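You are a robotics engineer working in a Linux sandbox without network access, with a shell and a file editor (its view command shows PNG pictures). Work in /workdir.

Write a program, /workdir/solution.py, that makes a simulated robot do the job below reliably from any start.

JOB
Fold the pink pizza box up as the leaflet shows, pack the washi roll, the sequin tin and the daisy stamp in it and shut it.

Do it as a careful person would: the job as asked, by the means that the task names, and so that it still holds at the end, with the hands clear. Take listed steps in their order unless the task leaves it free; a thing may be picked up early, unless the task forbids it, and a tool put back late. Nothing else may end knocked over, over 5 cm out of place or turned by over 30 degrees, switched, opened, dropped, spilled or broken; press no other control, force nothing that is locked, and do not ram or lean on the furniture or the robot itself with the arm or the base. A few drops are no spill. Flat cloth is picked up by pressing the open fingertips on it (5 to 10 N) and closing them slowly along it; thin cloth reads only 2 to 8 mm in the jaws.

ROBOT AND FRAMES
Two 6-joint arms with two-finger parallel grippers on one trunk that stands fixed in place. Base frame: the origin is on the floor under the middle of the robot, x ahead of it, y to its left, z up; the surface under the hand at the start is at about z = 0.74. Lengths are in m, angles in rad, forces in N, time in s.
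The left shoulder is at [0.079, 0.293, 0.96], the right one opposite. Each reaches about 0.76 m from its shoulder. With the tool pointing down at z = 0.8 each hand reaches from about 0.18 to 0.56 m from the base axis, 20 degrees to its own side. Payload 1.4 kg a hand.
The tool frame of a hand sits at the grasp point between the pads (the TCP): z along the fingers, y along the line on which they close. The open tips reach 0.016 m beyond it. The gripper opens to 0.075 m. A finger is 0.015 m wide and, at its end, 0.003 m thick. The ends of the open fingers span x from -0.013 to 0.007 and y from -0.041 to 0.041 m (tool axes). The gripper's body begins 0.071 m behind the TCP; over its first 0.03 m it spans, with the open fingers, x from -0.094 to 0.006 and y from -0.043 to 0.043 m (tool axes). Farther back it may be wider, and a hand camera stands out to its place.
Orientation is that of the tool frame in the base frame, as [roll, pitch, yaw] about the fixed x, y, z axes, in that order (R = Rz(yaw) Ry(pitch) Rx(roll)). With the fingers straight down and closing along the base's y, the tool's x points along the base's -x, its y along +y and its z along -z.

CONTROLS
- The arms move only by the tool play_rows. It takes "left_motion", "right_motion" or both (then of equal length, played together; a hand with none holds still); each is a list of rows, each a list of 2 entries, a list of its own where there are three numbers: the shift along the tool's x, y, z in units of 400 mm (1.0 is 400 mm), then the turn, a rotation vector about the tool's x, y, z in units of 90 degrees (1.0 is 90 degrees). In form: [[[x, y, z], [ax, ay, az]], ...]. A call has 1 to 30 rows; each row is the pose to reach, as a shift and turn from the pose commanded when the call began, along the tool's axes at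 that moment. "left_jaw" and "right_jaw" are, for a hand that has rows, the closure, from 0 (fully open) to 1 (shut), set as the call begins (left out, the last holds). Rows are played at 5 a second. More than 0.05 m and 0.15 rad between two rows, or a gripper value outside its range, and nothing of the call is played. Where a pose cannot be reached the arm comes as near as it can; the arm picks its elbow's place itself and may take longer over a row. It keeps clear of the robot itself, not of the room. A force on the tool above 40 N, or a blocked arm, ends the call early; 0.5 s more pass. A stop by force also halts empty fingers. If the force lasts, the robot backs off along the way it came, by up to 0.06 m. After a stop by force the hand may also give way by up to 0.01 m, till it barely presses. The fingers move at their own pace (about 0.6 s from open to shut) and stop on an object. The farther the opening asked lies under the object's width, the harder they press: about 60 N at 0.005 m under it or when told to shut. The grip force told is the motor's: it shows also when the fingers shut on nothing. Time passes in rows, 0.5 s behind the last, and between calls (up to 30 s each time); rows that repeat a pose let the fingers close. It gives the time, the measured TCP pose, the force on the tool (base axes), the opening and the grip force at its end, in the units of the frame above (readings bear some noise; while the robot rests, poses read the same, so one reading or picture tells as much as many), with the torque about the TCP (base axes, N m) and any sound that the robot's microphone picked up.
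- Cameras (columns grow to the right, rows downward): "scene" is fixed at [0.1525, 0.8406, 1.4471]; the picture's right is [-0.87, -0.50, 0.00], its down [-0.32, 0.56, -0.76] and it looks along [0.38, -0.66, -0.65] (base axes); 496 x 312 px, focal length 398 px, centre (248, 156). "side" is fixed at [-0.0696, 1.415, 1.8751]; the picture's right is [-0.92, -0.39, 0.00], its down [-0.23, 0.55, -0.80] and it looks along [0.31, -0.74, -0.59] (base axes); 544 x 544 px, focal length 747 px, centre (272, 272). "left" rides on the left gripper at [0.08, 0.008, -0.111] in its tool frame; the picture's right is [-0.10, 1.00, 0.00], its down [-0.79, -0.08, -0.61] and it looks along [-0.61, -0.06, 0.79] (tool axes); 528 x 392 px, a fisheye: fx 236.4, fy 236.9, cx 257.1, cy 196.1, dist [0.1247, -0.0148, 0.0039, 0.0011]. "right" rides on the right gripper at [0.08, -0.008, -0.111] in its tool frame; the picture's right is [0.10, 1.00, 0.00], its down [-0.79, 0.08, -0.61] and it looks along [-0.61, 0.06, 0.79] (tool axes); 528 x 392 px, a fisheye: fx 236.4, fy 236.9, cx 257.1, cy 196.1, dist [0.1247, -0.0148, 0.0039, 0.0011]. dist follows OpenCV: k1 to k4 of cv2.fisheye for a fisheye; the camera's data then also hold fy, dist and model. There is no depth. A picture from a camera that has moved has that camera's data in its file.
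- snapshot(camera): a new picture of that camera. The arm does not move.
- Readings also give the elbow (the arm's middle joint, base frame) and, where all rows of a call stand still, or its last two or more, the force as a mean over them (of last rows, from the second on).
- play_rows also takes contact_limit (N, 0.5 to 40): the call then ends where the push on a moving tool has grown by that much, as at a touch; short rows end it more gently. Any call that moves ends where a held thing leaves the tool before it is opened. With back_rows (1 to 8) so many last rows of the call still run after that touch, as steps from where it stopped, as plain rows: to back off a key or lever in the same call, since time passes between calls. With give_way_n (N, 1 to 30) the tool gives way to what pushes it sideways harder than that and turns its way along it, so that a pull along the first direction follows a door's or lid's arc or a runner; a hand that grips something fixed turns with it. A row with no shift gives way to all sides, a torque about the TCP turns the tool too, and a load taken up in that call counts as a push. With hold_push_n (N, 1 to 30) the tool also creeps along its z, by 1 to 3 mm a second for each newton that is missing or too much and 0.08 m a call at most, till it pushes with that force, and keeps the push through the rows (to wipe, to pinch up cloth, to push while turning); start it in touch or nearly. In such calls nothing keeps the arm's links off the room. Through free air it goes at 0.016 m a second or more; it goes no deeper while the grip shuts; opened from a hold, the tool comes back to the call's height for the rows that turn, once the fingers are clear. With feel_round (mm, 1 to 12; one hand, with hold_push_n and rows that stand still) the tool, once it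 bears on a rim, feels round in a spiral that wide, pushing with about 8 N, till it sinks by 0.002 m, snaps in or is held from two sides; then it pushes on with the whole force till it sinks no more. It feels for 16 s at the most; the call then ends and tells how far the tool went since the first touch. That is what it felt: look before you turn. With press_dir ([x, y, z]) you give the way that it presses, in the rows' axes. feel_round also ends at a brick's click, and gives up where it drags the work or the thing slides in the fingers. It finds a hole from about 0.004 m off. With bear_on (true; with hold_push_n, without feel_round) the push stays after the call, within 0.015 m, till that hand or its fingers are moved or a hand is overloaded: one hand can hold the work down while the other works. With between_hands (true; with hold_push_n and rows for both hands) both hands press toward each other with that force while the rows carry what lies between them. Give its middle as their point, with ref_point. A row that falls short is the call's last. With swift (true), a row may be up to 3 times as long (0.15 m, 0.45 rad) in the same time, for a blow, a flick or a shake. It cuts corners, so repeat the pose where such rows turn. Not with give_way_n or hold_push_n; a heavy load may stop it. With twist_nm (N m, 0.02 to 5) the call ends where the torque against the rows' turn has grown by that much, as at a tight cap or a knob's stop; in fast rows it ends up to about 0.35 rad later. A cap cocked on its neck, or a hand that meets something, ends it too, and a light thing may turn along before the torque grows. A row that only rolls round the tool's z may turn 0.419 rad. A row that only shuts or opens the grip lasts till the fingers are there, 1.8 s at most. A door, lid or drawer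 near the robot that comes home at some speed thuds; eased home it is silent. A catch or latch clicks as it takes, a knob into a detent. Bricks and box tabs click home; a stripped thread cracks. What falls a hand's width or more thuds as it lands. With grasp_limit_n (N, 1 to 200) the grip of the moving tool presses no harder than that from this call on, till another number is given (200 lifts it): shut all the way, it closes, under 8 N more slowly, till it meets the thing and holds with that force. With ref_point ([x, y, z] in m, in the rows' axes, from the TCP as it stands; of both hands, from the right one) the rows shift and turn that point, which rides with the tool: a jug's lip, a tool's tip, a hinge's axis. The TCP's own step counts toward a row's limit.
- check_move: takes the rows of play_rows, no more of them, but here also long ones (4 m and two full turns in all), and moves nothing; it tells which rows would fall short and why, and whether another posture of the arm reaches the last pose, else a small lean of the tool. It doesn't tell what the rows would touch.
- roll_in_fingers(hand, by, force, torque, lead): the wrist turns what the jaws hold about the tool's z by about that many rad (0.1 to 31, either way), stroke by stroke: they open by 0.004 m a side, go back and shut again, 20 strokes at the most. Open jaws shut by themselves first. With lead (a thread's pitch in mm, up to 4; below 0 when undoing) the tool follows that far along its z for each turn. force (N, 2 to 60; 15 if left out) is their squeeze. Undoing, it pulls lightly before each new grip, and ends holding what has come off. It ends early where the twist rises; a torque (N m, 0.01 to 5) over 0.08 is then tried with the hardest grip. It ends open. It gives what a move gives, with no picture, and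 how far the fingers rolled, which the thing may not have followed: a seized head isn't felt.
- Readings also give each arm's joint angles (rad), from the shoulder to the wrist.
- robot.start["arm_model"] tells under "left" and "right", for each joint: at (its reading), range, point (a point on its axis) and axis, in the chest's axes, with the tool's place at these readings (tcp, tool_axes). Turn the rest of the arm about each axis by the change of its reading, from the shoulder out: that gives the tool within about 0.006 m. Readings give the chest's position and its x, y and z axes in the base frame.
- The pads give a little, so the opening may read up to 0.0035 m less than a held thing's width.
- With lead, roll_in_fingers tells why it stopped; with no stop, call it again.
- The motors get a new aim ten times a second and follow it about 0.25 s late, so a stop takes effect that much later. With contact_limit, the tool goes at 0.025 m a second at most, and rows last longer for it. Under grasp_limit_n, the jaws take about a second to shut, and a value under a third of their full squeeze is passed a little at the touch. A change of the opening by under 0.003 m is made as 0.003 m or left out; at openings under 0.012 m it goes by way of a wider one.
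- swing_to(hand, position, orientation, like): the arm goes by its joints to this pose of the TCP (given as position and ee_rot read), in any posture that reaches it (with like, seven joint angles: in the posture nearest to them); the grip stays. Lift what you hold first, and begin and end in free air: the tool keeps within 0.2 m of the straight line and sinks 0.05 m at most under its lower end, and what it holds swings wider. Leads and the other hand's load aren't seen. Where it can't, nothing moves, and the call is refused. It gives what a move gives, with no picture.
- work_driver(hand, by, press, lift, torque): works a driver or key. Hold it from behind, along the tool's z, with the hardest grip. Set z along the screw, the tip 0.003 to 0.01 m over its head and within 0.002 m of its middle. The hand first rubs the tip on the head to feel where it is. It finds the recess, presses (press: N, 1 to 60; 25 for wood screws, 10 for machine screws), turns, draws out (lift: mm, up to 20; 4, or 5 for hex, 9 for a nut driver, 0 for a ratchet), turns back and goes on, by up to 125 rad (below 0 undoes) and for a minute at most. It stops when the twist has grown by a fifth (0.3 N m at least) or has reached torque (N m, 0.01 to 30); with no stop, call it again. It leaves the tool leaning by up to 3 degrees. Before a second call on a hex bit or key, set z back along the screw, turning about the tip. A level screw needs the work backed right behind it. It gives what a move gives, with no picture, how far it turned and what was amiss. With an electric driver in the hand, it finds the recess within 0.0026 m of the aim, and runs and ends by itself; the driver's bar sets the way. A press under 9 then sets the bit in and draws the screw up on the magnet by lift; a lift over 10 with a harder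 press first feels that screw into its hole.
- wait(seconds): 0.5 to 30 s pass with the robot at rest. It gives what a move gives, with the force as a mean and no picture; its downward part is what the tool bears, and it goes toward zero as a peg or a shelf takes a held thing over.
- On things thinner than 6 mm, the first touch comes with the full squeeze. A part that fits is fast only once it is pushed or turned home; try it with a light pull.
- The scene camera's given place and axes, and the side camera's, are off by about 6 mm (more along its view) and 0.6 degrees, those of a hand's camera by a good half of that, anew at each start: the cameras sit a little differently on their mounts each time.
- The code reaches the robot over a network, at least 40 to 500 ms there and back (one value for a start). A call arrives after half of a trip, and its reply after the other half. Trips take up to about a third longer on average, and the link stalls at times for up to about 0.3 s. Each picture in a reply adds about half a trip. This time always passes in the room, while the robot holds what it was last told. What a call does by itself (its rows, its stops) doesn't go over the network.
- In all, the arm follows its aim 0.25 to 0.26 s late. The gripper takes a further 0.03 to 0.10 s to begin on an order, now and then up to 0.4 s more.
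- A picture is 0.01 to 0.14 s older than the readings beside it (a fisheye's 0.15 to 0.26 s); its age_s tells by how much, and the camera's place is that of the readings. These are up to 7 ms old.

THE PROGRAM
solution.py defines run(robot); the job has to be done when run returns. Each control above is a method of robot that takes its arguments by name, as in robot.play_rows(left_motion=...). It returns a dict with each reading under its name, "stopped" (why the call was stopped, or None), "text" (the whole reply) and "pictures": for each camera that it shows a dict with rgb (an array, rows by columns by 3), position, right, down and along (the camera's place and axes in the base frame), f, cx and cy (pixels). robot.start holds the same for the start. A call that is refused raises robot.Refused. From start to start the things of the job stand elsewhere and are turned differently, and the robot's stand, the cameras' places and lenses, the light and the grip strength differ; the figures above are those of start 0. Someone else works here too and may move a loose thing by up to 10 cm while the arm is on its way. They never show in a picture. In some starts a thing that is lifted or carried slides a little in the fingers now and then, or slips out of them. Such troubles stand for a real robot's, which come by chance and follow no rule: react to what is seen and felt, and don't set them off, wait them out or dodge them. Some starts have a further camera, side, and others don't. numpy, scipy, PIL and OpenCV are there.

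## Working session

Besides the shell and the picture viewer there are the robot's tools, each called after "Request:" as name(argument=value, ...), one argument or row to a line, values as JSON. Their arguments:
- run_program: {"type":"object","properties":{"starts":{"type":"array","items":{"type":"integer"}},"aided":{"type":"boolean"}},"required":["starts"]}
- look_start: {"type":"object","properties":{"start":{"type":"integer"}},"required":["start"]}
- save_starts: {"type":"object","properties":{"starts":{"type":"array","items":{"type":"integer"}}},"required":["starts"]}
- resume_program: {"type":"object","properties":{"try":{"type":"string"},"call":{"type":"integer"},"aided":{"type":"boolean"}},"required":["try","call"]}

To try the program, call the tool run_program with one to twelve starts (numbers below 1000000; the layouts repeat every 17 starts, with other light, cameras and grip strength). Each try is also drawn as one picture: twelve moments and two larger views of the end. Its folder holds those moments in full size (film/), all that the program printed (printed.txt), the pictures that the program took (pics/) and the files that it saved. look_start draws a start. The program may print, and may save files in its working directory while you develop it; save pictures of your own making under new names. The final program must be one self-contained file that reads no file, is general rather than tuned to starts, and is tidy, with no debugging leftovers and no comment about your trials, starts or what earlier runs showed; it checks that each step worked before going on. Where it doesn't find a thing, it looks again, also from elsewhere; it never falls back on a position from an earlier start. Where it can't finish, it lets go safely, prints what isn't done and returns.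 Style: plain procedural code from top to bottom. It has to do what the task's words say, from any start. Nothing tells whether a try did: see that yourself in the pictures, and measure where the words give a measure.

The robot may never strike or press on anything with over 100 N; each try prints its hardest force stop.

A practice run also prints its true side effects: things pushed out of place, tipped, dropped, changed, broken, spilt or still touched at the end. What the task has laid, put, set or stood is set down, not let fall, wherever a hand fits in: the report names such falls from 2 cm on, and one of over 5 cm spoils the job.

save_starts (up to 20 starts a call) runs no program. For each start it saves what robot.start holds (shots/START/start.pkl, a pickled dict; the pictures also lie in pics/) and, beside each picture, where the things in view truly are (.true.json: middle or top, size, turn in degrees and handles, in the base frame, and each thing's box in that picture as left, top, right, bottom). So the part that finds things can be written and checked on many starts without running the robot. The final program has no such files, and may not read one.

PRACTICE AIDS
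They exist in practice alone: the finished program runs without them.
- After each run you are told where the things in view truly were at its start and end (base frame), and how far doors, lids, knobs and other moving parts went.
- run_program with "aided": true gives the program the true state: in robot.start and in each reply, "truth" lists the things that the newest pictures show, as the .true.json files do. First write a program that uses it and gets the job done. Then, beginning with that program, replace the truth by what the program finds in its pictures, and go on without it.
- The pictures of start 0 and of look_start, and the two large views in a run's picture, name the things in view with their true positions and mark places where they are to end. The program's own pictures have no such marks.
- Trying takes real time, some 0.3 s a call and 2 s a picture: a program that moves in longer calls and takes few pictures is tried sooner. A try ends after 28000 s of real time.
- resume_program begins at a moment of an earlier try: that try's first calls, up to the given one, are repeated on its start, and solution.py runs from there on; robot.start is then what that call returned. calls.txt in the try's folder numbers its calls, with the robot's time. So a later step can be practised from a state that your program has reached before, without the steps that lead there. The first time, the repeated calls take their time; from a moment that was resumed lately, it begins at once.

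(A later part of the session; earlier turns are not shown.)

```bash
cd /workdir && cat src/10_arm.py src/20_state.py src/30_move.py
```

```text
import re
from contextlib import suppress
from types import SimpleNamespace

import cv2
import numpy as np
from scipy.ndimage import gaussian_filter, map_coordinates
from scipy.spatial.transform import Rotation

MM = 0.001
DEG = np.pi / 180
TABLE = 0.74
HANDS = {"left": 1, "right": -1}
X, Y, Z = np.eye(3)


class Trouble(Exception):
    """A step could not be done."""


class Slip(Trouble):
    """The robot felt what it held leave the fingers."""


# ---------------------------------------------------------------- poses

def turn(axis, angle):
    """Rotation by an angle about a unit axis."""
    x, y, z = axis
    k = np.array([[0, -z, y], [z, 0, -x], [-y, x, 0]])
    return np.eye(3) + np.sin(angle) * k + (1 - np.cos(angle)) * k @ k


def spin(vector):
    """Rotation by a rotation vector."""
    angle = np.linalg.norm(vector)
    return turn(np.asarray(vector) / angle, angle) if angle > 1e-12 else np.eye(3)


def unspin(rot):
    return Rotation.from_matrix(rot).as_rotvec()


def unit(v):
    return np.asarray(v, float) / np.linalg.norm(v)


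def pose(at=(0, 0, 0), rot=np.eye(3)):
    m = np.eye(4)
    m[:3, :3], m[:3, 3] = rot, at
    return m


def inverse(m):
    return pose(-m[:3, :3].T @ m[:3, 3], m[:3, :3].T)


def apply(m, points):
    return np.asarray(points) @ m[:3, :3].T + m[:3, 3]


def nudge(six):
    return pose(six[:3], spin(six[3:]))


def shifted(m, by):
    return pose(m[:3, 3] + by, m[:3, :3])


def between(a, b, step=0.02, swing=0.1):
    """Poses on the straight way from a (left out) to b."""
    shift, twist = b[:3, 3] - a[:3, 3], unspin(a[:3, :3].T @ b[:3, :3])
    n = int(max(np.linalg.norm(shift) / step, np.linalg.norm(twist) / swing)) + 1
    return [pose(a[:3, 3] + shift * k / n, a[:3, :3] @ spin(twist * k / n)) for k in range(1, n + 1)]


def through(poses, step=0.02, swing=0.1):
    return [m for a, b in zip(poses, poses[1:]) for m in between(a, b, step, swing)]


# ---------------------------------------------------------------- the arms
# A hand's pose is that of the middle between its fingertips, with the tool's axes.

DOWN = np.diag([-1.0, 1, -1])
UPPER_ARM, FOREARM, WRIST_LINK = 0.264, np.array([0.245, 0, 0.06]), 0.074
WRIST_TO_TIP = np.array([0.044, 0, 0.1823])
TIP_TO_TCP = pose((0, 0, -0.016))
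JOINT_RANGE = np.array([[-2.58, 3.01], [-1.53, 2.05], [0.25, 3.05], [-1.53, 1.53], [0.04, 3.1], [-2.05, 2.05]])
LINK_MASSES = [(1, 1.47, (0, 0, 0.13)), (2, 0.98, (0.12, 0, 0.055)), (3, 0.47, (0.03, 0, -0.06)),
               (4, 0.4, (0, 0, -0.01)), (5, 0.55, (0.005, 0, 0.07))]
STIFFNESS = np.array([80.0, 80, 80, 10, 10, 10])
BACKLASH = np.array([0.003, 0.0012, 0.0004, 0.0008, 0.001, 0.002])


def arm_base(hand):
    return np.array([0.06, 0.3 * HANDS[hand], 0.96])


def links(hand, q):
    """Place and rotation of each joint's link, and the joints' axes."""
    side = HANDS[hand]
    r0 = turn(Z, -side * q[0])
    r1 = r0 @ turn(Y, q[1])
    r2 = r1 @ turn(Y, q[2] - np.pi / 2)
    r3 = r2 @ turn(Y, q[3] - np.pi / 2)
    r4 = r3 @ turn(X, side * (q[4] - np.pi / 2))
    r5 = r4 @ turn(Z, side * q[5]) @ DOWN
    p0 = arm_base(hand)
    p1 = p0 + r0[:, 0] * 0.02
    p2 = p1 + r1[:, 2] * UPPER_ARM
    p3 = p2 + r2 @ FOREARM
    p4 = p3 - r3[:, 2] * WRIST_LINK
    axes = np.array([-side * Z, r0[:, 1], r0[:, 1], r0[:, 1], side * r3[:, 0], side * r4[:, 2]])
    return np.array([p0, p1, p2, p3, p4, p4]), (r0, r1, r2, r3, r4, r5), axes


def forward(hand, q):
    places, rots, _ = links(hand, q)
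    return pose(places[5] + rots[5] @ WRIST_TO_TIP, rots[5])


def jacobian(hand, q):
    """Speed of the fingertips for each joint."""
    places, rots, axes = links(hand, q)
    return np.cross(axes, places[5] + rots[5] @ WRIST_TO_TIP - places).T


def weight_torques(hand, q):
    places, rots, axes = links(hand, q)
    torques = np.zeros(6)
    for link, mass, middle in LINK_MASSES:
        arm = places[link] + rots[link] @ middle - places[:link + 1]
        torques[:link + 1] += 9.81 * mass * (arm[:, 0] * axes[:link + 1, 1] - arm[:, 1] * axes[:link + 1, 0])
    return torques


def joints_for(hand, tip):
    """Joint angles for a pose; beyond reach, the elbow comes out under its range."""
    side = HANDS[hand]
    wrist = tip[:3, 3] - tip[:3, :3] @ WRIST_TO_TIP - arm_base(hand)
    heading = np.arctan2(wrist[1], wrist[0])
    m = turn(Z, -heading) @ tip[:3, :3] @ DOWN
    pitch, lean, roll = np.arctan2(m[0, 2], m[2, 2]), np.arcsin(np.clip(-m[1, 2], -1, 1)), np.arctan2(m[1, 0], m[1, 1])
    out = np.hypot(wrist[0], wrist[1]) - 0.02 + WRIST_LINK * np.sin(pitch)
    up = wrist[2] + WRIST_LINK * np.cos(pitch)
    fore = np.linalg.norm(FOREARM)
    cosine = (out ** 2 + up ** 2 - UPPER_ARM ** 2 - fore ** 2) / (2 * UPPER_ARM * fore)
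    bend = np.arccos(np.clip(cosine, -1, 1)) - max(cosine - 1, 0)
    shoulder = np.arctan2(out, up) - np.arctan2(fore * np.sin(bend), UPPER_ARM + fore * np.cos(bend))
    elbow = bend + np.arctan2(FOREARM[2], FOREARM[0])
    return np.array([-side * heading, shoulder, elbow, pitch - shoulder - elbow + np.pi,
                     np.pi / 2 + side * lean, side * roll])


def joint_room(hand, tip):
    """How far (rad) the tightest joint is from its end; a nearly straight elbow counts as tight."""
    q = joints_for(hand, tip)
    room = np.minimum(q - JOINT_RANGE[:, 0], JOINT_RANGE[:, 1] - q)
    room[2] = min(room[2], 0.5 * (q[2] - JOINT_RANGE[2, 0]))
    return room.min()
# ---------------------------------------------------------------- what is known
# One Kalman filter holds each arm's errors, the fixed cameras' errors, the box's place and its creases.

HINGES = ["left side", "right side", "left front ear", "right front ear", "left back ear", "right back ear",
          "front wall", "wall top", "inner wall", "back wall", "lid", "left wing", "right wing", "flap", "floor"]
ARM_ERRORS = {
    "zero": ([0, 0, 0, 0, 0, 0], [0.015, 0.015, 0.015, 0.025, 0.025, 0.025]),
    "sag": ([0.001, 0.0007, 0.0013, 0.006, 0.018, 0.005], [1e-5, 0.0006, 0.001, 0.005, 0.012, 0.005]),
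    "base": ([0] * 6, [0.004] * 3 + [0.008] * 3),
    "mount": ([0] * 6, [0.003] * 3 + [0.006] * 3),
    "drift": ([0] * 6, [0.0012] * 3 + [0.003] * 3)}
UNKNOWNS = {(hand, name): prior for hand in HANDS for name, prior in ARM_ERRORS.items()}
UNKNOWNS.update({camera: ([0] * 6, [0.007] * 3 + [0.011] * 3) for camera in ("scene", "side")})
UNKNOWNS["box"] = ([0] * 3, [0.02, 0.02, 0.1])
UNKNOWNS.update({hinge: ([0], [0.1 * DEG]) for hinge in HINGES})
ENDS = np.cumsum([len(mean) for mean, _ in UNKNOWNS.values()])
SLOT = {key: np.arange(end - len(mean), end) for (key, (mean, _)), end in zip(UNKNOWNS.items(), ENDS)}
HINGE_SLOTS = np.concatenate([SLOT[hinge] for hinge in HINGES])


def read_tcp(reply, hand):
    return pose(reply[hand + "_position"], Rotation.from_euler("xyz", reply[hand + "_ee_rot"]).as_matrix())


def given_camera(picture):
    return pose(picture["position"], np.array([picture["right"], picture["down"], picture["along"]]).T)


def new_rig(robot):
    start = robot.start
    rig = SimpleNamespace(robot=robot, reply=start, ordered={}, heading={}, mount={}, aim={}, jaw={}, push={}, things={},
                          shapes=[], clicks=0)
    rig.x = np.concatenate([mean for mean, _ in UNKNOWNS.values()]).astype(float)
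    rig.cov = np.diag(np.concatenate([spread for _, spread in UNKNOWNS.values()]) ** 2)
    rig.fixed_cameras = [name for name in ("scene", "side") if name in start["pictures"]]
    for hand in HANDS:
        rig.ordered[hand] = read_tcp(start, hand)
        rig.heading[hand] = np.zeros(6)
        rig.jaw[hand] = 0.0
        rig.push[hand] = np.zeros(3)
        rig.mount[hand] = TIP_TO_TCP @ inverse(rig.ordered[hand]) @ given_camera(start["pictures"][hand])
        rig.aim[hand] = tip_pose(rig, hand)
    return rig


def read_joints(rig, hand):
    return joints_for(hand, read_tcp(rig.reply, hand) @ inverse(TIP_TO_TCP))


def base_error(x, hand):
    about = pose(arm_base(hand))
    return about @ nudge(x[SLOT[hand, "base"]]) @ inverse(about)


def joint_error(x, hand, q, heading, push):
    load = weight_torques(hand, q) - jacobian(hand, q).T @ push
    return x[SLOT[hand, "zero"]] + x[SLOT[hand, "sag"]] * load - BACKLASH * heading


def true_tip(x, hand, q, heading, push):
    tip = base_error(x, hand) @ forward(hand, q + joint_error(x, hand, q, heading, push))
    drift = x[SLOT[hand, "drift"]]
    return pose(tip[:3, 3] + drift[:3], spin(drift[3:]) @ tip[:3, :3])


def tip_pose(rig, hand):
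    """Where the fingertips truly are."""
    return true_tip(rig.x, hand, read_joints(rig, hand), rig.heading[hand], rig.push[hand])


def motor_angles(rig, hand, tip, push):
    """What the joints read when the fingertips truly have this pose."""
    drift = rig.x[SLOT[hand, "drift"]]
    tip = pose(tip[:3, 3] - drift[:3], spin(-drift[3:]) @ tip[:3, :3])
    q = joints_for(hand, inverse(base_error(rig.x, hand)) @ tip)
    return q - joint_error(rig.x, hand, q, 0, push)


def box_pose(x):
    """The box's frame: on the table under the middle of its floor, y toward the lid."""
    px, py, yaw = x[SLOT["box"]]
    return pose((px, py, TABLE), turn(Z, yaw))


def crease(rig, hinge):
    """A crease's angle in degrees."""
    return float(rig.x[SLOT[hinge][0]]) / DEG


def on_box(rig, x, y, z):
    """The place in the room of a point given in mm in the box's frame."""
    return apply(box_pose(rig.x), np.array([x, y, z]) * MM)


def bent(rig, angles, place=None):
    """The unknowns with some creases at other angles, and perhaps the box at another place (angles in degrees)."""
    x = rig.x.copy()
    for hinge, angle in angles.items():
        x[SLOT[hinge]] = angle * DEG
    if place is not None:
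        x[SLOT["box"]] += way_to(rig, place)
    return x


def way_to(rig, place):
    """Shift and shortest turn from where the box lies to a place (x, y, yaw in degrees)."""
    way = np.array(place) * (1, 1, DEG) - rig.x[SLOT["box"]]
    way[2] = (way[2] + np.pi) % (2 * np.pi) - np.pi
    return way


def forget(rig, key, spread, value=None):
    """Make something uncertain again, around a new value if one is given."""
    slot = SLOT[key]
    rig.cov[slot, :] = 0
    rig.cov[:, slot] = 0
    rig.cov[slot, slot] = np.square(spread)
    if value is not None:
        rig.x[slot] = value


def loosen(rig, key, spread):
    rig.cov[SLOT[key], SLOT[key]] += np.square(spread)


def fade_drift(rig, hand, keep):
    """What a picture showed of an arm's leftover error holds less the farther the arm moves."""
    slot = SLOT[hand, "drift"]
    rig.x[slot] *= keep
    rig.cov[slot, :] *= keep
    rig.cov[:, slot] *= keep
    loosen(rig, (hand, "drift"), np.array(ARM_ERRORS["drift"][1]) * np.sqrt(1 - keep ** 2))
# ---------------------------------------------------------------- moving

NO_PUSH = np.zeros(3)


def dead_band(hand, q):
    """How far each joint trails its order through friction."""
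    return np.array([0.007, 0.014, 0.014, 0.014, 0.013, 0.013]) + [0, 0.001, 0, 0, 0, 0] * np.abs(weight_torques(hand, q))


def blend(a, b, share):
    twist = unspin(a[:3, :3].T @ b[:3, :3])
    return pose(a[:3, 3] + share * (b[:3, 3] - a[:3, 3]), a[:3, :3] @ spin(share * twist))


def ask(rig, control, **arguments):
    """Use one of the robot's controls, and count the clicks that its microphone hears."""
    reply = getattr(rig.robot, control)(**arguments)
    rig.clicks += (reply.get("heard") or "").count("click")
    return reply


def play(rig, orders, jaws=None, **options):
    """Send TCP poses to the robot as rows, both hands in step."""
    count = max(len(path) for path in orders.values())
    paths = {hand: [rig.ordered[hand]] + path + path[-1:] * (count - len(path)) for hand, path in orders.items()}
    steps = []
    for i in range(count):
        parts = max(len(between(path[i], path[i + 1], 0.048, 0.145)) for path in paths.values())
        for k in range(1, parts + 1):
            steps.append({hand: blend(path[i], path[i + 1], k / parts) for hand, path in paths.items()})
    for first in range(0, len(steps), 30):
        batch = steps[first:first + 30]
        call = dict(options)
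        for hand in paths:
            back = inverse(rig.ordered[hand])
            rows = [back @ step[hand] for step in batch]
            call[hand + "_motion"] = [[(m[:3, 3] / 0.4).tolist(), (unspin(m[:3, :3]) / (np.pi / 2)).tolist()] for m in rows]
            if jaws and hand in jaws:
                call[hand + "_jaw"] = rig.jaw[hand] = float(jaws[hand])
        rig.reply = ask(rig, "play_rows", **call)
        stop = rig.reply["stopped"]
        short = next((f"{key}: {text}" for key, text in rig.reply.items() if "out of reach" in key), None)
        rig.ordered.update(batch[int(re.search(r"row (\d+)", short)[1]) - 1 if short else -1])
        if stop:
            rig.ordered = {hand: read_tcp(rig.reply, hand) for hand in HANDS}
        if stop or short:
            for hand in HANDS:
                rig.aim[hand], rig.push[hand] = reachable(hand, tip_pose(rig, hand)), NO_PUSH
            raise (Slip if "left the tool" in (stop or "") else Trouble)(f"a move ended early ({stop or short})")


def follow(rig, paths, pushes=None, jaws=None, rest=1, **options):
    """Move the fingertips through poses, one a row, leading each joint by its friction.

    pushes gives a hand a force (base axes) to bear on what it touches: one to build up to, or one a row."""
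    orders = {}
    for hand, path in paths.items():
        before = start = motor_angles(rig, hand, rig.aim[hand], rig.push[hand])
        forces = np.asarray((pushes or {}).get(hand, rig.push[hand]), float)
        if forces.ndim == 1:
            path = path + path[-1:] * (int(np.linalg.norm(forces - rig.push[hand]) / 2.5) - len(path))
            forces = np.linspace(rig.push[hand], forces, len(path) + 1)[1:]
        orders[hand] = []
        last = joints_for(hand, rig.aim[hand])
        for tip, force in zip(path, forces):
            if joint_room(hand, tip) < -0.02:
                raise Trouble(f"the {hand} arm can't reach {np.round(tip[:3, 3], 3)}")
            q, plain = motor_angles(rig, hand, tip, force), joints_for(hand, tip)
            heading = rig.heading[hand] = np.clip(rig.heading[hand] + (plain - last) / 0.002, -1, 1)
            lead = heading * (dead_band(hand, q) + BACKLASH) + jacobian(hand, q).T @ force / STIFFNESS
            ordered = np.clip(q + lead, JOINT_RANGE[:, 0] + 0.01, JOINT_RANGE[:, 1] - 0.01)
            orders[hand].append(forward(hand, ordered) @ TIP_TO_TCP)
            before, last = q, plain
        orders[hand] += orders[hand][-1:] * rest
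        rig.aim[hand], rig.push[hand] = path[-1], forces[-1]
        fade_drift(rig, hand, np.exp(-np.linalg.norm(before - start)))
    play(rig, orders, jaws, **options)


def go(rig, hand, *poses, jaw=None, push=None, step=0.02, swing=0.1, **options):
    """Move one hand along straight lines through the poses."""
    follow(rig, {hand: through([rig.aim[hand], *poses], step, swing)},
           None if push is None else {hand: push}, None if jaw is None else {hand: jaw}, **options)


def bear(rig, **pushes):
    """Change what the hands push with, where they are."""
    follow(rig, {hand: [rig.aim[hand]] for hand in pushes}, pushes)


def pause(rig, seconds):
    rig.reply = ask(rig, "wait", seconds=seconds)


def arc_by_joints(hand, a, b):
    """Poses from a (left out) to b with all joints turning evenly."""
    qa, qb = joints_for(hand, a), joints_for(hand, b)
    count = int(max(np.abs(qb - qa).max() / 0.11, np.linalg.norm(b[:3, 3] - a[:3, 3]) / 0.03)) + 1
    return [forward(hand, qa + (qb - qa) * k / count) for k in range(1, count + 1)]


def reachable(hand, tip):
    """The pose itself, or one near it where a joint would run out."""
    margin = np.array([0.02, 0.02, 0.04, 0.02, 0.02, 0.02])
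    return forward(hand, np.clip(joints_for(hand, tip), JOINT_RANGE[:, 0] + margin, JOINT_RANGE[:, 1] - margin))


def raised(hand, tip, height):
    """The same pose, no lower than a height over the table."""
    return reachable(hand, shifted(tip, Z * max(TABLE + height - tip[2, 3], 0)))


def travel_path(rig, hand, tip, height):
    """Up to a height over the table, across and down to a pose."""
    a, b = raised(hand, rig.aim[hand], height), raised(hand, tip, height)
    across = [raised(hand, m, height) for m in arc_by_joints(hand, a, b)]
    return [reachable(hand, m) for m in between(rig.aim[hand], a, 0.02) + across + between(b, tip, 0.02)]


def travel(rig, height=0.09, jaws=None, **tips):
    follow(rig, {hand: travel_path(rig, hand, tip, height) for hand, tip in tips.items()}, jaws=jaws, rest=2)


def reorder(rig, hand):
    """Order the hand's pose afresh. Rows count from the last order, which is in doubt after a move has ended early."""
    ordered = rig.ordered[hand]
    rig.reply = ask(rig, "swing_to", hand=hand, position=ordered[:3, 3].tolist(), like=rig.reply[hand + "_joint angles"],
                    orientation=Rotation.from_matrix(ordered[:3, :3]).as_euler("xyz").tolist())
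```

```bash
cd /workdir && cat src/40_box.py src/50_see.py src/60_hand.py src/62_look.py
```

```text
# ---------------------------------------------------------------- the box
# Panels of the flat blank in mm: parent, a point of the crease, the crease's axis, the outline.

BOARD = 0.0028


def both_sides(name, parent, pivot, axis, outline):
    mirrored = [(-x, y) for x, y in outline[::-1]]
    parents = [side + " " + parent if parent == "side" else parent for side in ("right", "left")]
    return {"right " + name: (parents[0], pivot, axis, outline),
            "left " + name: (parents[1], (-pivot[0], pivot[1]), (axis[0], -axis[1]), mirrored)}


def symmetric(half):
    return half + [(-x, y) for x, y in half[::-1]]


PANELS = {
    "floor": ("table", (0, -70.6), (1, 0), symmetric([(76.5, -69.2), (76.5, 69.2)])),
    **both_sides("side", "floor", (76.5, 0), (0, -1), [(76.5, -65.8), (124.8, -65.8), (124.8, 65.8), (76.5, 65.8)]),
    **both_sides("front ear", "side", (0, -65.8), (-1, 0),
                 [(79.5, -65.8), (79.5, -124.5), (113, -124.5), (123, -105.5), (123, -65.8)]),
    **both_sides("back ear", "side", (0, 65.8), (1, 0),
                 [(79.5, 65.8), (123, 65.8), (123, 101), (113, 120.5), (79.5, 120.5)]),
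    "front wall": ("floor", (0, -69.2), (-1, 0), symmetric([(77.7, -117.1), (77.7, -69.2)])),
    "wall top": ("front wall", (0, -117.1), (-1, 0), symmetric([(74.4, -123.8), (74.4, -117.1)])),
    "inner wall": ("wall top", (0, -123.8), (-1, 0), symmetric([(72, -169.3), (74.4, -123.8)])),
    "back wall": ("floor", (0, 69.2), (1, 0), symmetric([(76.5, 69.2), (76.5, 117)])),
    "lid": ("back wall", (0, 117), (1, 0), symmetric([(72.3, 117), (72.3, 245.8)])),
    **both_sides("wing", "lid", (71.7, 0), (0, -1),
                 [(72.3, 123), (84, 129.5), (94, 139.5), (104, 152.5), (112.5, 168), (112.5, 222.5), (72.3, 238)]),
    "flap": ("lid", (0, 245.8), (1, 0), symmetric([(68.5, 245.8), (56.5, 284.5)]))}
OUTLINES = {name: np.array([(x, y, 0) for x, y in panel[3]]) * MM for name, panel in PANELS.items()}


def panel_poses(angles):
    """For crease angles (rad, by name): where each panel's flat outline stands in the box's frame."""
    poses = {}
    for name, (parent, pivot, axis, _) in PANELS.items():
        at, rot = np.array([*pivot, 0]) * MM, turn((*axis, 0), angles[name])
        poses[name] = poses.get(parent, pose((0, 0, BOARD / 2))) @ pose(at - rot @ at, rot)
    return poses


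def placed_panels(x):
    frame = box_pose(x)
    return {name: frame @ m for name, m in panel_poses(dict(zip(HINGES, x[HINGE_SLOTS]))).items()}


def edge_samples():
    """Points along the panels' outlines: panel, place, direction along the edge."""
    samples = []
    for number, outline in enumerate(OUTLINES.values()):
        for a, b in zip(outline, np.roll(outline, -1, 0)):
            length = np.linalg.norm(b - a)
            count = int((length - 0.004) / 0.004)
            for s in np.linspace(0.002, length - 0.002, count + 2)[1:-1] if length > 0.009 else ():
                samples.append((number, a + (b - a) * s / length, (b - a) / length))
    return [np.array(column) for column in zip(*samples)]


EDGE_PANEL, EDGE_POINT, EDGE_ALONG = edge_samples()


def first_hit(panels, origin, directions):
    """For rays from one point: distance to the nearest panel (inf for none) and that panel's number."""
    nearest, which = np.full(len(directions), np.inf), np.full(len(directions), -1)
    for number, (name, outline) in enumerate(OUTLINES.items()):
        back = inverse(panels[name])
        start, ways = apply(back, origin), directions @ back[:3, :3].T
        sides = np.roll(outline, -1, 0) - outline
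        outward = np.c_[sides[:, 1], -sides[:, 0]] / np.linalg.norm(sides, axis=1)[:, None]
        for face in (-BOARD / 2, 0, BOARD / 2):
            far = (face - start[2]) / (ways[:, 2] + 1e-12)
            spots = start[:2] + far[:, None] * ways[:, :2]
            inside = (spots @ outward.T - (outline[:, :2] * outward).sum(1) < 0).all(1) & (far > 0) & (far < nearest)
            nearest[inside], which[inside] = far[inside], number
    return nearest, which
# ---------------------------------------------------------------- seeing

OPEN_TIPS = np.array([[0.006, -0.0386, 0], [0.006, 0.0386, 0]])


def project(picture, points):
    """Pixels of points given in the camera's frame."""
    x, y, z = np.moveaxis(points, -1, 0)
    if picture.get("model") == "fisheye":
        off = np.hypot(x, y) + 1e-12
        scale = fisheye_radius(picture, np.arctan2(off, z)) / off
    else:
        scale = 1 / np.maximum(z, 1e-6)
    return np.stack([picture["cx"] + picture["f"] * x * scale,
                     picture["cy"] + picture.get("fy", picture["f"]) * y * scale], -1)


def fisheye_radius(picture, angle):
    return angle * np.polyval([*picture["dist"][::-1], 1], angle ** 2)


def rays(picture, pixels):
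    """Directions, in the camera's frame, through pixels."""
    x = (pixels[..., 0] - picture["cx"]) / picture["f"]
    y = (pixels[..., 1] - picture["cy"]) / picture.get("fy", picture["f"])
    off = np.hypot(x, y) + 1e-12
    if picture.get("model") == "fisheye":
        angles = np.linspace(0, 1.6, 800)
        angle = np.interp(off, fisheye_radius(picture, angles), angles)
    else:
        angle = np.arctan(off)
    return np.stack([x / off * np.sin(angle), y / off * np.sin(angle), np.cos(angle)], -1)


def take(rig, camera):
    """A picture, with what is needed to tell where it was taken from."""
    shot = SimpleNamespace(camera=camera, picture=ask(rig, "snapshot", camera=camera)["pictures"][camera])
    if camera in HANDS:
        shot.arm = read_joints(rig, camera), rig.heading[camera], rig.push[camera]
        shot.mount = rig.mount[camera]
    shot.rgb = shot.picture["rgb"].astype(np.float32) + 2
    shot.pink = np.log(shot.rgb[..., 2] / shot.rgb[..., 1])
    shot.red = np.log(shot.rgb[..., 0] / shot.rgb[..., 1])
    shot.bright = np.log(shot.rgb.mean(-1))
    magenta = gaussian_filter(shot.pink + shot.red, 1)
    card, wood = (magenta > 0.2) & (shot.pink < 0.2), (magenta < -0.04) & (shot.pink < -0.18)
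    shot.votes = (shot.bright > 3.8) * (1.0 * card - wood)
    return shot


def camera_pose(x, shot):
    if shot.camera in HANDS:
        return true_tip(x, shot.camera, *shot.arm) @ shot.mount @ nudge(x[SLOT[shot.camera, "mount"]])
    return given_camera(shot.picture) @ nudge(x[SLOT[shot.camera]])


def camera_slots(shot):
    if shot.camera in HANDS:
        return np.concatenate([SLOT[shot.camera, name] for name in ARM_ERRORS])
    return SLOT[shot.camera]


def sample(image, pixels):
    return map_coordinates(image, [pixels[..., 1], pixels[..., 0]], order=1, cval=np.nan)


def slopes(function, x, slots):
    """A function's value and its derivatives by some of the unknowns."""
    value = function(x)
    matrix = np.zeros((len(value), len(x)))
    for slot in slots:
        moved = x.copy()
        moved[slot] += 1e-6
        matrix[:, slot] = (function(moved) - value) / 1e-6
    return value, matrix


def kalman(x, cov, matrix, misses, weights):
    """Update with misses = measured - predicted, each weighed by one over its variance."""
    information = (matrix * weights[:, None]).T @ matrix
    cov = np.linalg.solve(np.eye(len(x)) + cov @ information, cov)
    cov = (cov + cov.T) / 2
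    return x + cov @ matrix.T @ (weights * misses), cov


def find_fingertip(shot, near):
    """The pixel of the dark point of a finger, or None."""
    u, v = np.round(near).astype(int) - (18, 16)
    window = cv2.resize(np.exp(shot.bright[v:v + 40, u:u + 36]), None, fx=4, fy=4, interpolation=cv2.INTER_CUBIC)
    dark, light = np.percentile(window[-40:], 10), np.median(window[:60])
    if light < 1.8 * dark:
        return None
    _, labels, stats, _ = cv2.connectedComponentsWithStats((window < (dark + light) / 2).astype(np.uint8))
    rows, columns = np.nonzero(labels == 1 + stats[1:, cv2.CC_STAT_AREA].argmax())
    top = rows < rows.min() + 8
    if rows.min() == 0 or np.ptp(columns[top]) > 32:
        return None
    return np.array([u + (columns[top].mean() + 0.5) / 4 - 0.5, v + rows.min() / 4 - 0.5])


def fit_fingertips(rig, shot):
    """Learn from the open fingers how the hand's camera sits. True if both tips were seen."""
    slot = SLOT[shot.camera, "mount"]

    def pixels(x):
        return project(shot.picture, apply(inverse(shot.mount @ nudge(x[slot])), OPEN_TIPS)).ravel()

    expected, matrix = slopes(pixels, rig.x, slot)
    found = [find_fingertip(shot, near) for near in expected.reshape(2, 2)]
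    if any(tip is None for tip in found):
        return False
    rig.x, rig.cov = kalman(rig.x, rig.cov, matrix, np.ravel(found) - expected, np.full(4, 0.5 ** -2))
    return True


def edge_places(x, points, which):
    stack = np.array(list(placed_panels(x).values()))[which]
    return np.einsum("nij,nj->ni", stack[:, :3, :3], points) + stack[:, :3, 3]


def silhouette(x, shot):
    """The edge samples on the box's outline in a picture: panel, point, pixel, outward normal, free width."""
    camera, panels = camera_pose(x, shot), placed_panels(x)
    back = inverse(camera)
    rots = np.array(list(panels.values()))[EDGE_PANEL, :3, :3]
    places = edge_places(x, EDGE_POINT, EDGE_PANEL)
    along = np.einsum("nij,nj->ni", rots, EDGE_ALONG)
    across = np.cross(along, places - camera[:3, 3])
    across /= np.linalg.norm(across, axis=1)[:, None]
    across *= np.sign((across * np.cross(along, rots[:, :, 2])).sum(1))[:, None]
    points = EDGE_POINT + np.outer(np.sign((across * rots[:, :, 2]).sum(1)), Z) * BOARD / 2
    places = edge_places(x, points, EDGE_PANEL)
    pixels = project(shot.picture, apply(back, places))
    ahead = project(shot.picture, apply(back, places + along * 1e-4)) - pixels
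    normals = np.c_[ahead[:, 1], -ahead[:, 0]] / (np.linalg.norm(ahead, axis=1)[:, None] + 1e-12)
    normals *= np.sign((normals * (project(shot.picture, apply(back, places + across * 1e-4)) - pixels)).sum(1))[:, None]
    height, width = shot.pink.shape
    keep = (pixels > 3).all(1) & (pixels < (width - 4, height - 4)).all(1) & (apply(back, places)[:, 2] > 0.02)
    for offset in (0.7, 2.5, 5):
        ways = rays(shot.picture, pixels + offset * normals) @ camera[:3, :3].T
        keep &= first_hit(panels, camera[:3, 3], ways)[1] < 0
    return EDGE_PANEL[keep], points[keep], pixels[keep], normals[keep]


def find_edges(shot, pixels, normals, reach):
    """How far along each normal the pink ends (nan where it doesn't)."""
    steps = np.arange(-reach.max() - 3, reach.max() + 3.1, 0.5)
    line = pixels[:, None] + steps[:, None] * normals[:, None]
    sideways = np.c_[normals[:, 1], -normals[:, 0]][:, None]
    pink, red, bright = (sum(sample(image, line + k * sideways) for k in (-1.5, 0, 1.5)) / 3
                         for image in (shot.pink, shot.red, shot.bright))
    fall = (pink[:, :-4] - pink[:, 4:])[:, 4:-4]
    steps = steps[6:-6]
    plausible = ((bright[:, 12:] > bright[:, :-12] - 0.7) & (bright[:, :-12] > bright[:, 12:] - 1.3)
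                 & (red[:, :-12] > red[:, 12:] - 0.03) & (np.abs(steps) <= reach[:, None]))
    score = np.nan_to_num(np.where(plausible, fall, 0)) * (1 - 0.3 * (steps / reach[:, None]) ** 2)
    rows, best = np.arange(len(pixels)), np.clip(score.argmax(1), 1, len(steps) - 2)
    a, b, c = fall[rows, best - 1], fall[rows, best], fall[rows, best + 1]
    peak = (score[rows, best] > 0.08) & (b >= a) & (b >= c)
    return np.where(peak, steps[best] + 0.25 * (a - c) / (a - 2 * b + c - 1e-9), np.nan)


def fit_box(rig, shot):
    """Update the filter from the box's outline in a picture. Gives the share of the outline in view that fitted."""
    slots = np.concatenate([camera_slots(shot), SLOT["box"], HINGE_SLOTS])
    x, cov = rig.x, rig.cov
    for widest in (36, 24, 14, 8, 5, 3, 3):
        which, points, pixels, normals = silhouette(x, shot)
        if len(pixels) < 10:
            return 0.0

        def outward(state):
            seen = apply(inverse(camera_pose(state, shot)), edge_places(state, points, which))
            return (project(shot.picture, seen) * normals).sum(1)

        _, matrix = slopes(outward, x, slots)
        reach = np.clip(3 * np.sqrt(np.einsum("ni,ij,nj->n", matrix, rig.cov, matrix)), 3, widest)
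        offsets = find_edges(shot, pixels, normals, reach)
        found = np.isfinite(offsets)
        misses = np.nan_to_num(offsets) + matrix @ (x - rig.x)
        left = np.nan_to_num(offsets)
        for scale in (0.5, 0.3, 0.2):
            weights = found / (1 + (left / np.maximum(scale * reach, 0.7)) ** 2) ** 2 / (0.6 + reach / 8) ** 2
            x, cov = kalman(rig.x, rig.cov, matrix, misses, weights)
            left = misses - matrix @ (x - rig.x)
    fitted, in_view = found & (np.abs(left) < 1.2), np.abs(sample(shot.votes, pixels - 2.5 * normals)) > 0.5
    share = fitted.sum() / max((fitted | in_view).sum(), 0.5 * len(fitted), 60)
    if share > 0.3:
        rig.x, rig.cov = x, cov
    return share
# ---------------------------------------------------------------- placing a hand

def hand_pose(hand, at, pointing, closing):
    """Fingertips at a place, pointing one way and closing along another; the wrist the easier way round."""
    z = unit(pointing)
    y = unit(closing - (closing @ z) * z)
    choices = [pose(at, np.array([np.cross(s * y, z), s * y, z]).T) for s in (1, -1)]
    return max(choices, key=lambda tip: joint_room(hand, tip))


def easy_pose(hand, at, tilt=None, roll=0.0):
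    """Fingertips at a place, tilted away from the shoulder (by default as reach asks) and rolled about the fingers."""
    out = np.asarray(at) - arm_base(hand)
    if tilt is None:
        tilt = np.interp(np.hypot(out[0], out[1]), [0.25, 0.42, 0.55, 0.64], [0, 12, 27, 42])
    return pose(at, turn(Z, np.arctan2(out[1], out[0])) @ turn(Y, -tilt * DEG) @ turn(Z, roll * DEG) @ DOWN)


def pressing_pose(hand, spot):
    """Shut fingers standing on a spot with their lower corner."""
    return easy_pose(hand, spot) @ pose((-0.006, 0, 0))


def parked(hand):
    return easy_pose(hand, (0.3, 0.45 if hand == "left" else -0.28, 0.93), 0)


HAND_BALLS = np.array([[-8, 0, -15, 18], [-25, 0, -45, 32], [-25, 20, -85, 40], [-25, -20, -85, 40], [-70, 20, -85, 38],
                       [-70, -20, -85, 38], [-44, 0, -135, 32], [-44, 0, -185, 36], [25, 0, -142, 20],
                       [55, 0, -142, 20], [86, 0, -138, 22]]) * MM


def arm_balls(hand, tip):
    """Middles and radii of balls that cover a hand and its forearm."""
    places, rots, _ = links(hand, joints_for(hand, tip))
    arm = [places[4] + rots[3][:, 0] * 0.06] + list(np.linspace(places[2], places[3], 6))
    return np.vstack([apply(tip, HAND_BALLS[:, :3]), arm]), np.r_[HAND_BALLS[:, 3], np.full(len(arm), 0.045)]


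def arm_gap(left, right):
    """The free distance between the two arms, given as balls."""
    return (np.linalg.norm(left[0][:, None] - right[0], axis=2) - left[1][:, None] - right[1]).min()


def hand_gap(tip, points, gap=0.0):
    """The least free distance between the fingers, with the body behind them, and some points."""
    x, y, z = apply(inverse(tip), points).T
    wedge = np.max([z, x - 0.006, (z - x - 0.006) * 0.7, np.abs(y) - np.minimum(gap / 2 + 0.002 - 0.42 * z, 0.048 + gap / 4),
                    -0.1 - x, -0.11 - z], axis=0)
    balls = HAND_BALLS[6:]
    return min(wedge.min(), (np.linalg.norm(np.c_[x, y, z][:, None] - balls[:, :3], axis=2) - balls[:, 3]).min())
# ---------------------------------------------------------------- looking

CELL = 0.004
MOST_BENT = 92


def holds_front(rig):
    """Whether the right hand pinches the finished front wall."""
    return rig.jaw["right"] == 1 and 0.005 < rig.reply["right_finger_gap"] < 0.012


def face_points(x):
    """Points spread evenly over all panels, in the box's frame."""
    panels = panel_poses(dict(zip(HINGES, x[HINGE_SLOTS])))
    grid = np.mgrid[-120:121:12, -163:281:12, :1].reshape(3, -1).T * MM
    points = []
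    for name, outline in OUTLINES.items():
        contour = outline[:, :2].astype(np.float32)
        points += [apply(panels[name], p) for p in grid if cv2.pointPolygonTest(contour, tuple(p[:2]), False) >= 0]
    return np.array(points)


def box_votes(x, shot, places):
    """For places in the room: 1 where the picture shows pink there, -1 where it shows wood, else 0."""
    seen = apply(inverse(camera_pose(x, shot)), places)
    return np.nan_to_num(sample(shot.votes, project(shot.picture, seen))) * (seen[..., 2] > 0.02)


def search_box(rig, shots, reach, swing):
    """Try all places within a reach and a turn of the believed one, and take the one that is most pink."""
    here, points = rig.x[SLOT["box"]].copy(), face_points(rig.x)
    half, margin = int(reach / CELL), int(0.33 / CELL)
    steps = np.arange(-half - margin, half + margin + 1) * CELL
    grid = np.stack(np.meshgrid(here[0] + steps, here[1] + steps, [TABLE], indexing="ij"), -1)[:, :, 0]
    levels = np.round(points[:, 2] / 0.008).astype(int)
    maps = {level: sum(box_votes(rig.x, shot, grid + Z * level * 0.008) for shot in shots).astype(np.float32)
            for level in set(levels)}
    best = (-np.inf, here)
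    for yaw in here[2] + np.arange(-swing, swing + 1e-6, 2.5 * DEG):
        cells = np.round(points @ turn(Z, yaw).T / CELL).astype(int) + margin
        total = sum(maps[level][i:i + 2 * half + 1, j:j + 2 * half + 1] for level, (i, j, _) in zip(levels, cells))
        i, j = np.unravel_index(total.argmax(), total.shape)
        if total[i, j] > best[0]:
            best = (total[i, j], [here[0] + (i - half) * CELL, here[1] + (j - half) * CELL, yaw])
    if best[0] > 0.2 * len(points):
        forget(rig, "box", [0.008, 0.008, 0.05], best[1])


def covered(x, shots):
    """The pink pixels less the wooden ones that the box would cover in the pictures."""
    places, total = edge_places(x, EDGE_POINT, EDGE_PANEL), 0
    for shot in shots:
        pixels = np.clip(project(shot.picture, apply(inverse(camera_pose(x, shot)), places)), -2000, 2000)
        mask = np.zeros(shot.votes.shape, np.uint8)
        for number in range(len(PANELS)):
            cv2.fillPoly(mask, [np.round(pixels[EDGE_PANEL == number]).astype(np.int32)], 1)
        total += shot.votes[mask > 0].sum()
    return total


def search_crease(rig, shots, hinge):
    """Try a crease at all angles. True if one far from the believed angle explains the pictures better."""
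    believed = crease(rig, hinge)
    best = max(range(0, MOST_BENT + 1, 4), key=lambda angle: covered(bent(rig, {hinge: angle}), shots) - 5 * abs(angle - believed))
    if abs(best - believed) > 8:
        forget(rig, hinge, 4 * DEG, best * DEG)
    return abs(best - believed) > 8


def fit_all(rig, shots, creases, search=None):
    """Fit the box in pictures, with some creases in doubt, perhaps after a search (its reach and turn).

    Where a step has named shapes that the box may have taken, the best is kept. Nothing is learnt unless it fits well."""
    guesses = []
    for shape in rig.shapes or [{}]:
        guess = SimpleNamespace(x=rig.x.copy(), cov=rig.cov.copy())
        for hinge, angle in shape.items():
            forget(guess, hinge, (1.5 if angle == 90 else 6) * DEG, angle * DEG)
        if search:
            search_box(guess, shots, *search)
        guesses.append(guess)
    guesses = sorted(guesses, key=lambda guess: covered(guess.x, shots))[-3:]
    for guess in guesses:
        guess.shares = [fit_box(guess, shot) for shot in shots]
        if any([search_crease(guess, shots, hinge) for hinge in creases]):
            guess.shares = [fit_box(guess, shot) for shot in shots]
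    best = max(guesses, key=lambda guess: sum(guess.shares))
    if max(best.shares) < (0.36 if holds_front(rig) else 0.5):
        return False
    rig.x, rig.cov, rig.shapes = best.x, best.cov, []
    rig.x[HINGE_SLOTS] = np.clip(rig.x[HINGE_SLOTS], -3 * DEG, MOST_BENT * DEG)
    return True


def look(rig, *cameras, creases=(), moved=0.004):
    """Find the box in new pictures: where it is believed to be or, failing that, round about."""
    loosen(rig, "box", np.array([1, 1, 6]) * moved)
    for hinge in creases:
        loosen(rig, hinge, 4 * DEG)
    shots = [take(rig, camera) for camera in cameras]
    if moved < 0.02 and fit_all(rig, shots, creases):
        return
    shots += [take(rig, camera) for camera in rig.fixed_cameras if camera not in cameras]
    if not fit_all(rig, shots, creases, (0.14, 0.8)):
        raise Trouble("the box wasn't where it was looked for")


def look_from(rig, height=0.14, creases=(), moved=0.004, **places):
    """Open the hands, take them to some places and find the box with their cameras."""
    travel(rig, height, {hand: 0 for hand in places}, **{hand: easy_pose(hand, at) for hand, at in places.items()})
    look(rig, *places, creases=creases, moved=moved)


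def find_box(rig, creases=()):
    """Search the whole table for the box, with the hands out of the way and then from other places."""
    forget(rig, "floor", 0.1 * DEG, 0)
    for left, right in (((0.3, 0.45, 0.95), (0.3, -0.2, 0.95)), ((0.3, 0.3, 1.02), (0.3, -0.05, 1.02))):
        travel(rig, 0.21, {"left": 0, "right": 0}, left=easy_pose("left", left, 0), right=easy_pose("right", right, 0))
        shots = [take(rig, camera) for camera in (*rig.fixed_cameras, *HANDS)]
        rig.x[SLOT["box"]] = 0.42, 0.18, 0
        if fit_all(rig, shots, creases, (0.3, np.pi)):
            return True
    raise Trouble("the box is nowhere to be seen")


def learn_arms(rig):
    """Show each hand's camera the box from several postures, which tells that arm's errors."""
    for hand in ("right", "left"):
        for tilt, roll, height in ((20, 0, 0.16), (30, -60, 0.10), (35, 50, 0.08), (25, 0, 0.07)):
            middle = box_pose(rig.x)[:3, 3]
            out = middle - arm_base(hand)
            spot = middle - unit(out * [1, 1, 0]) * max(0.06, np.hypot(out[0], out[1]) - 0.52)
            spot[0] = max(spot[0], 0.3)
            travel(rig, 0.07, **{hand: easy_pose(hand, spot + Z * height, tilt, roll)})
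            if height > 0.15:
                fit_fingertips(rig, take(rig, hand))
            look(rig, hand, moved=0)
        travel(rig, **{hand: parked(hand)})
    return True
```

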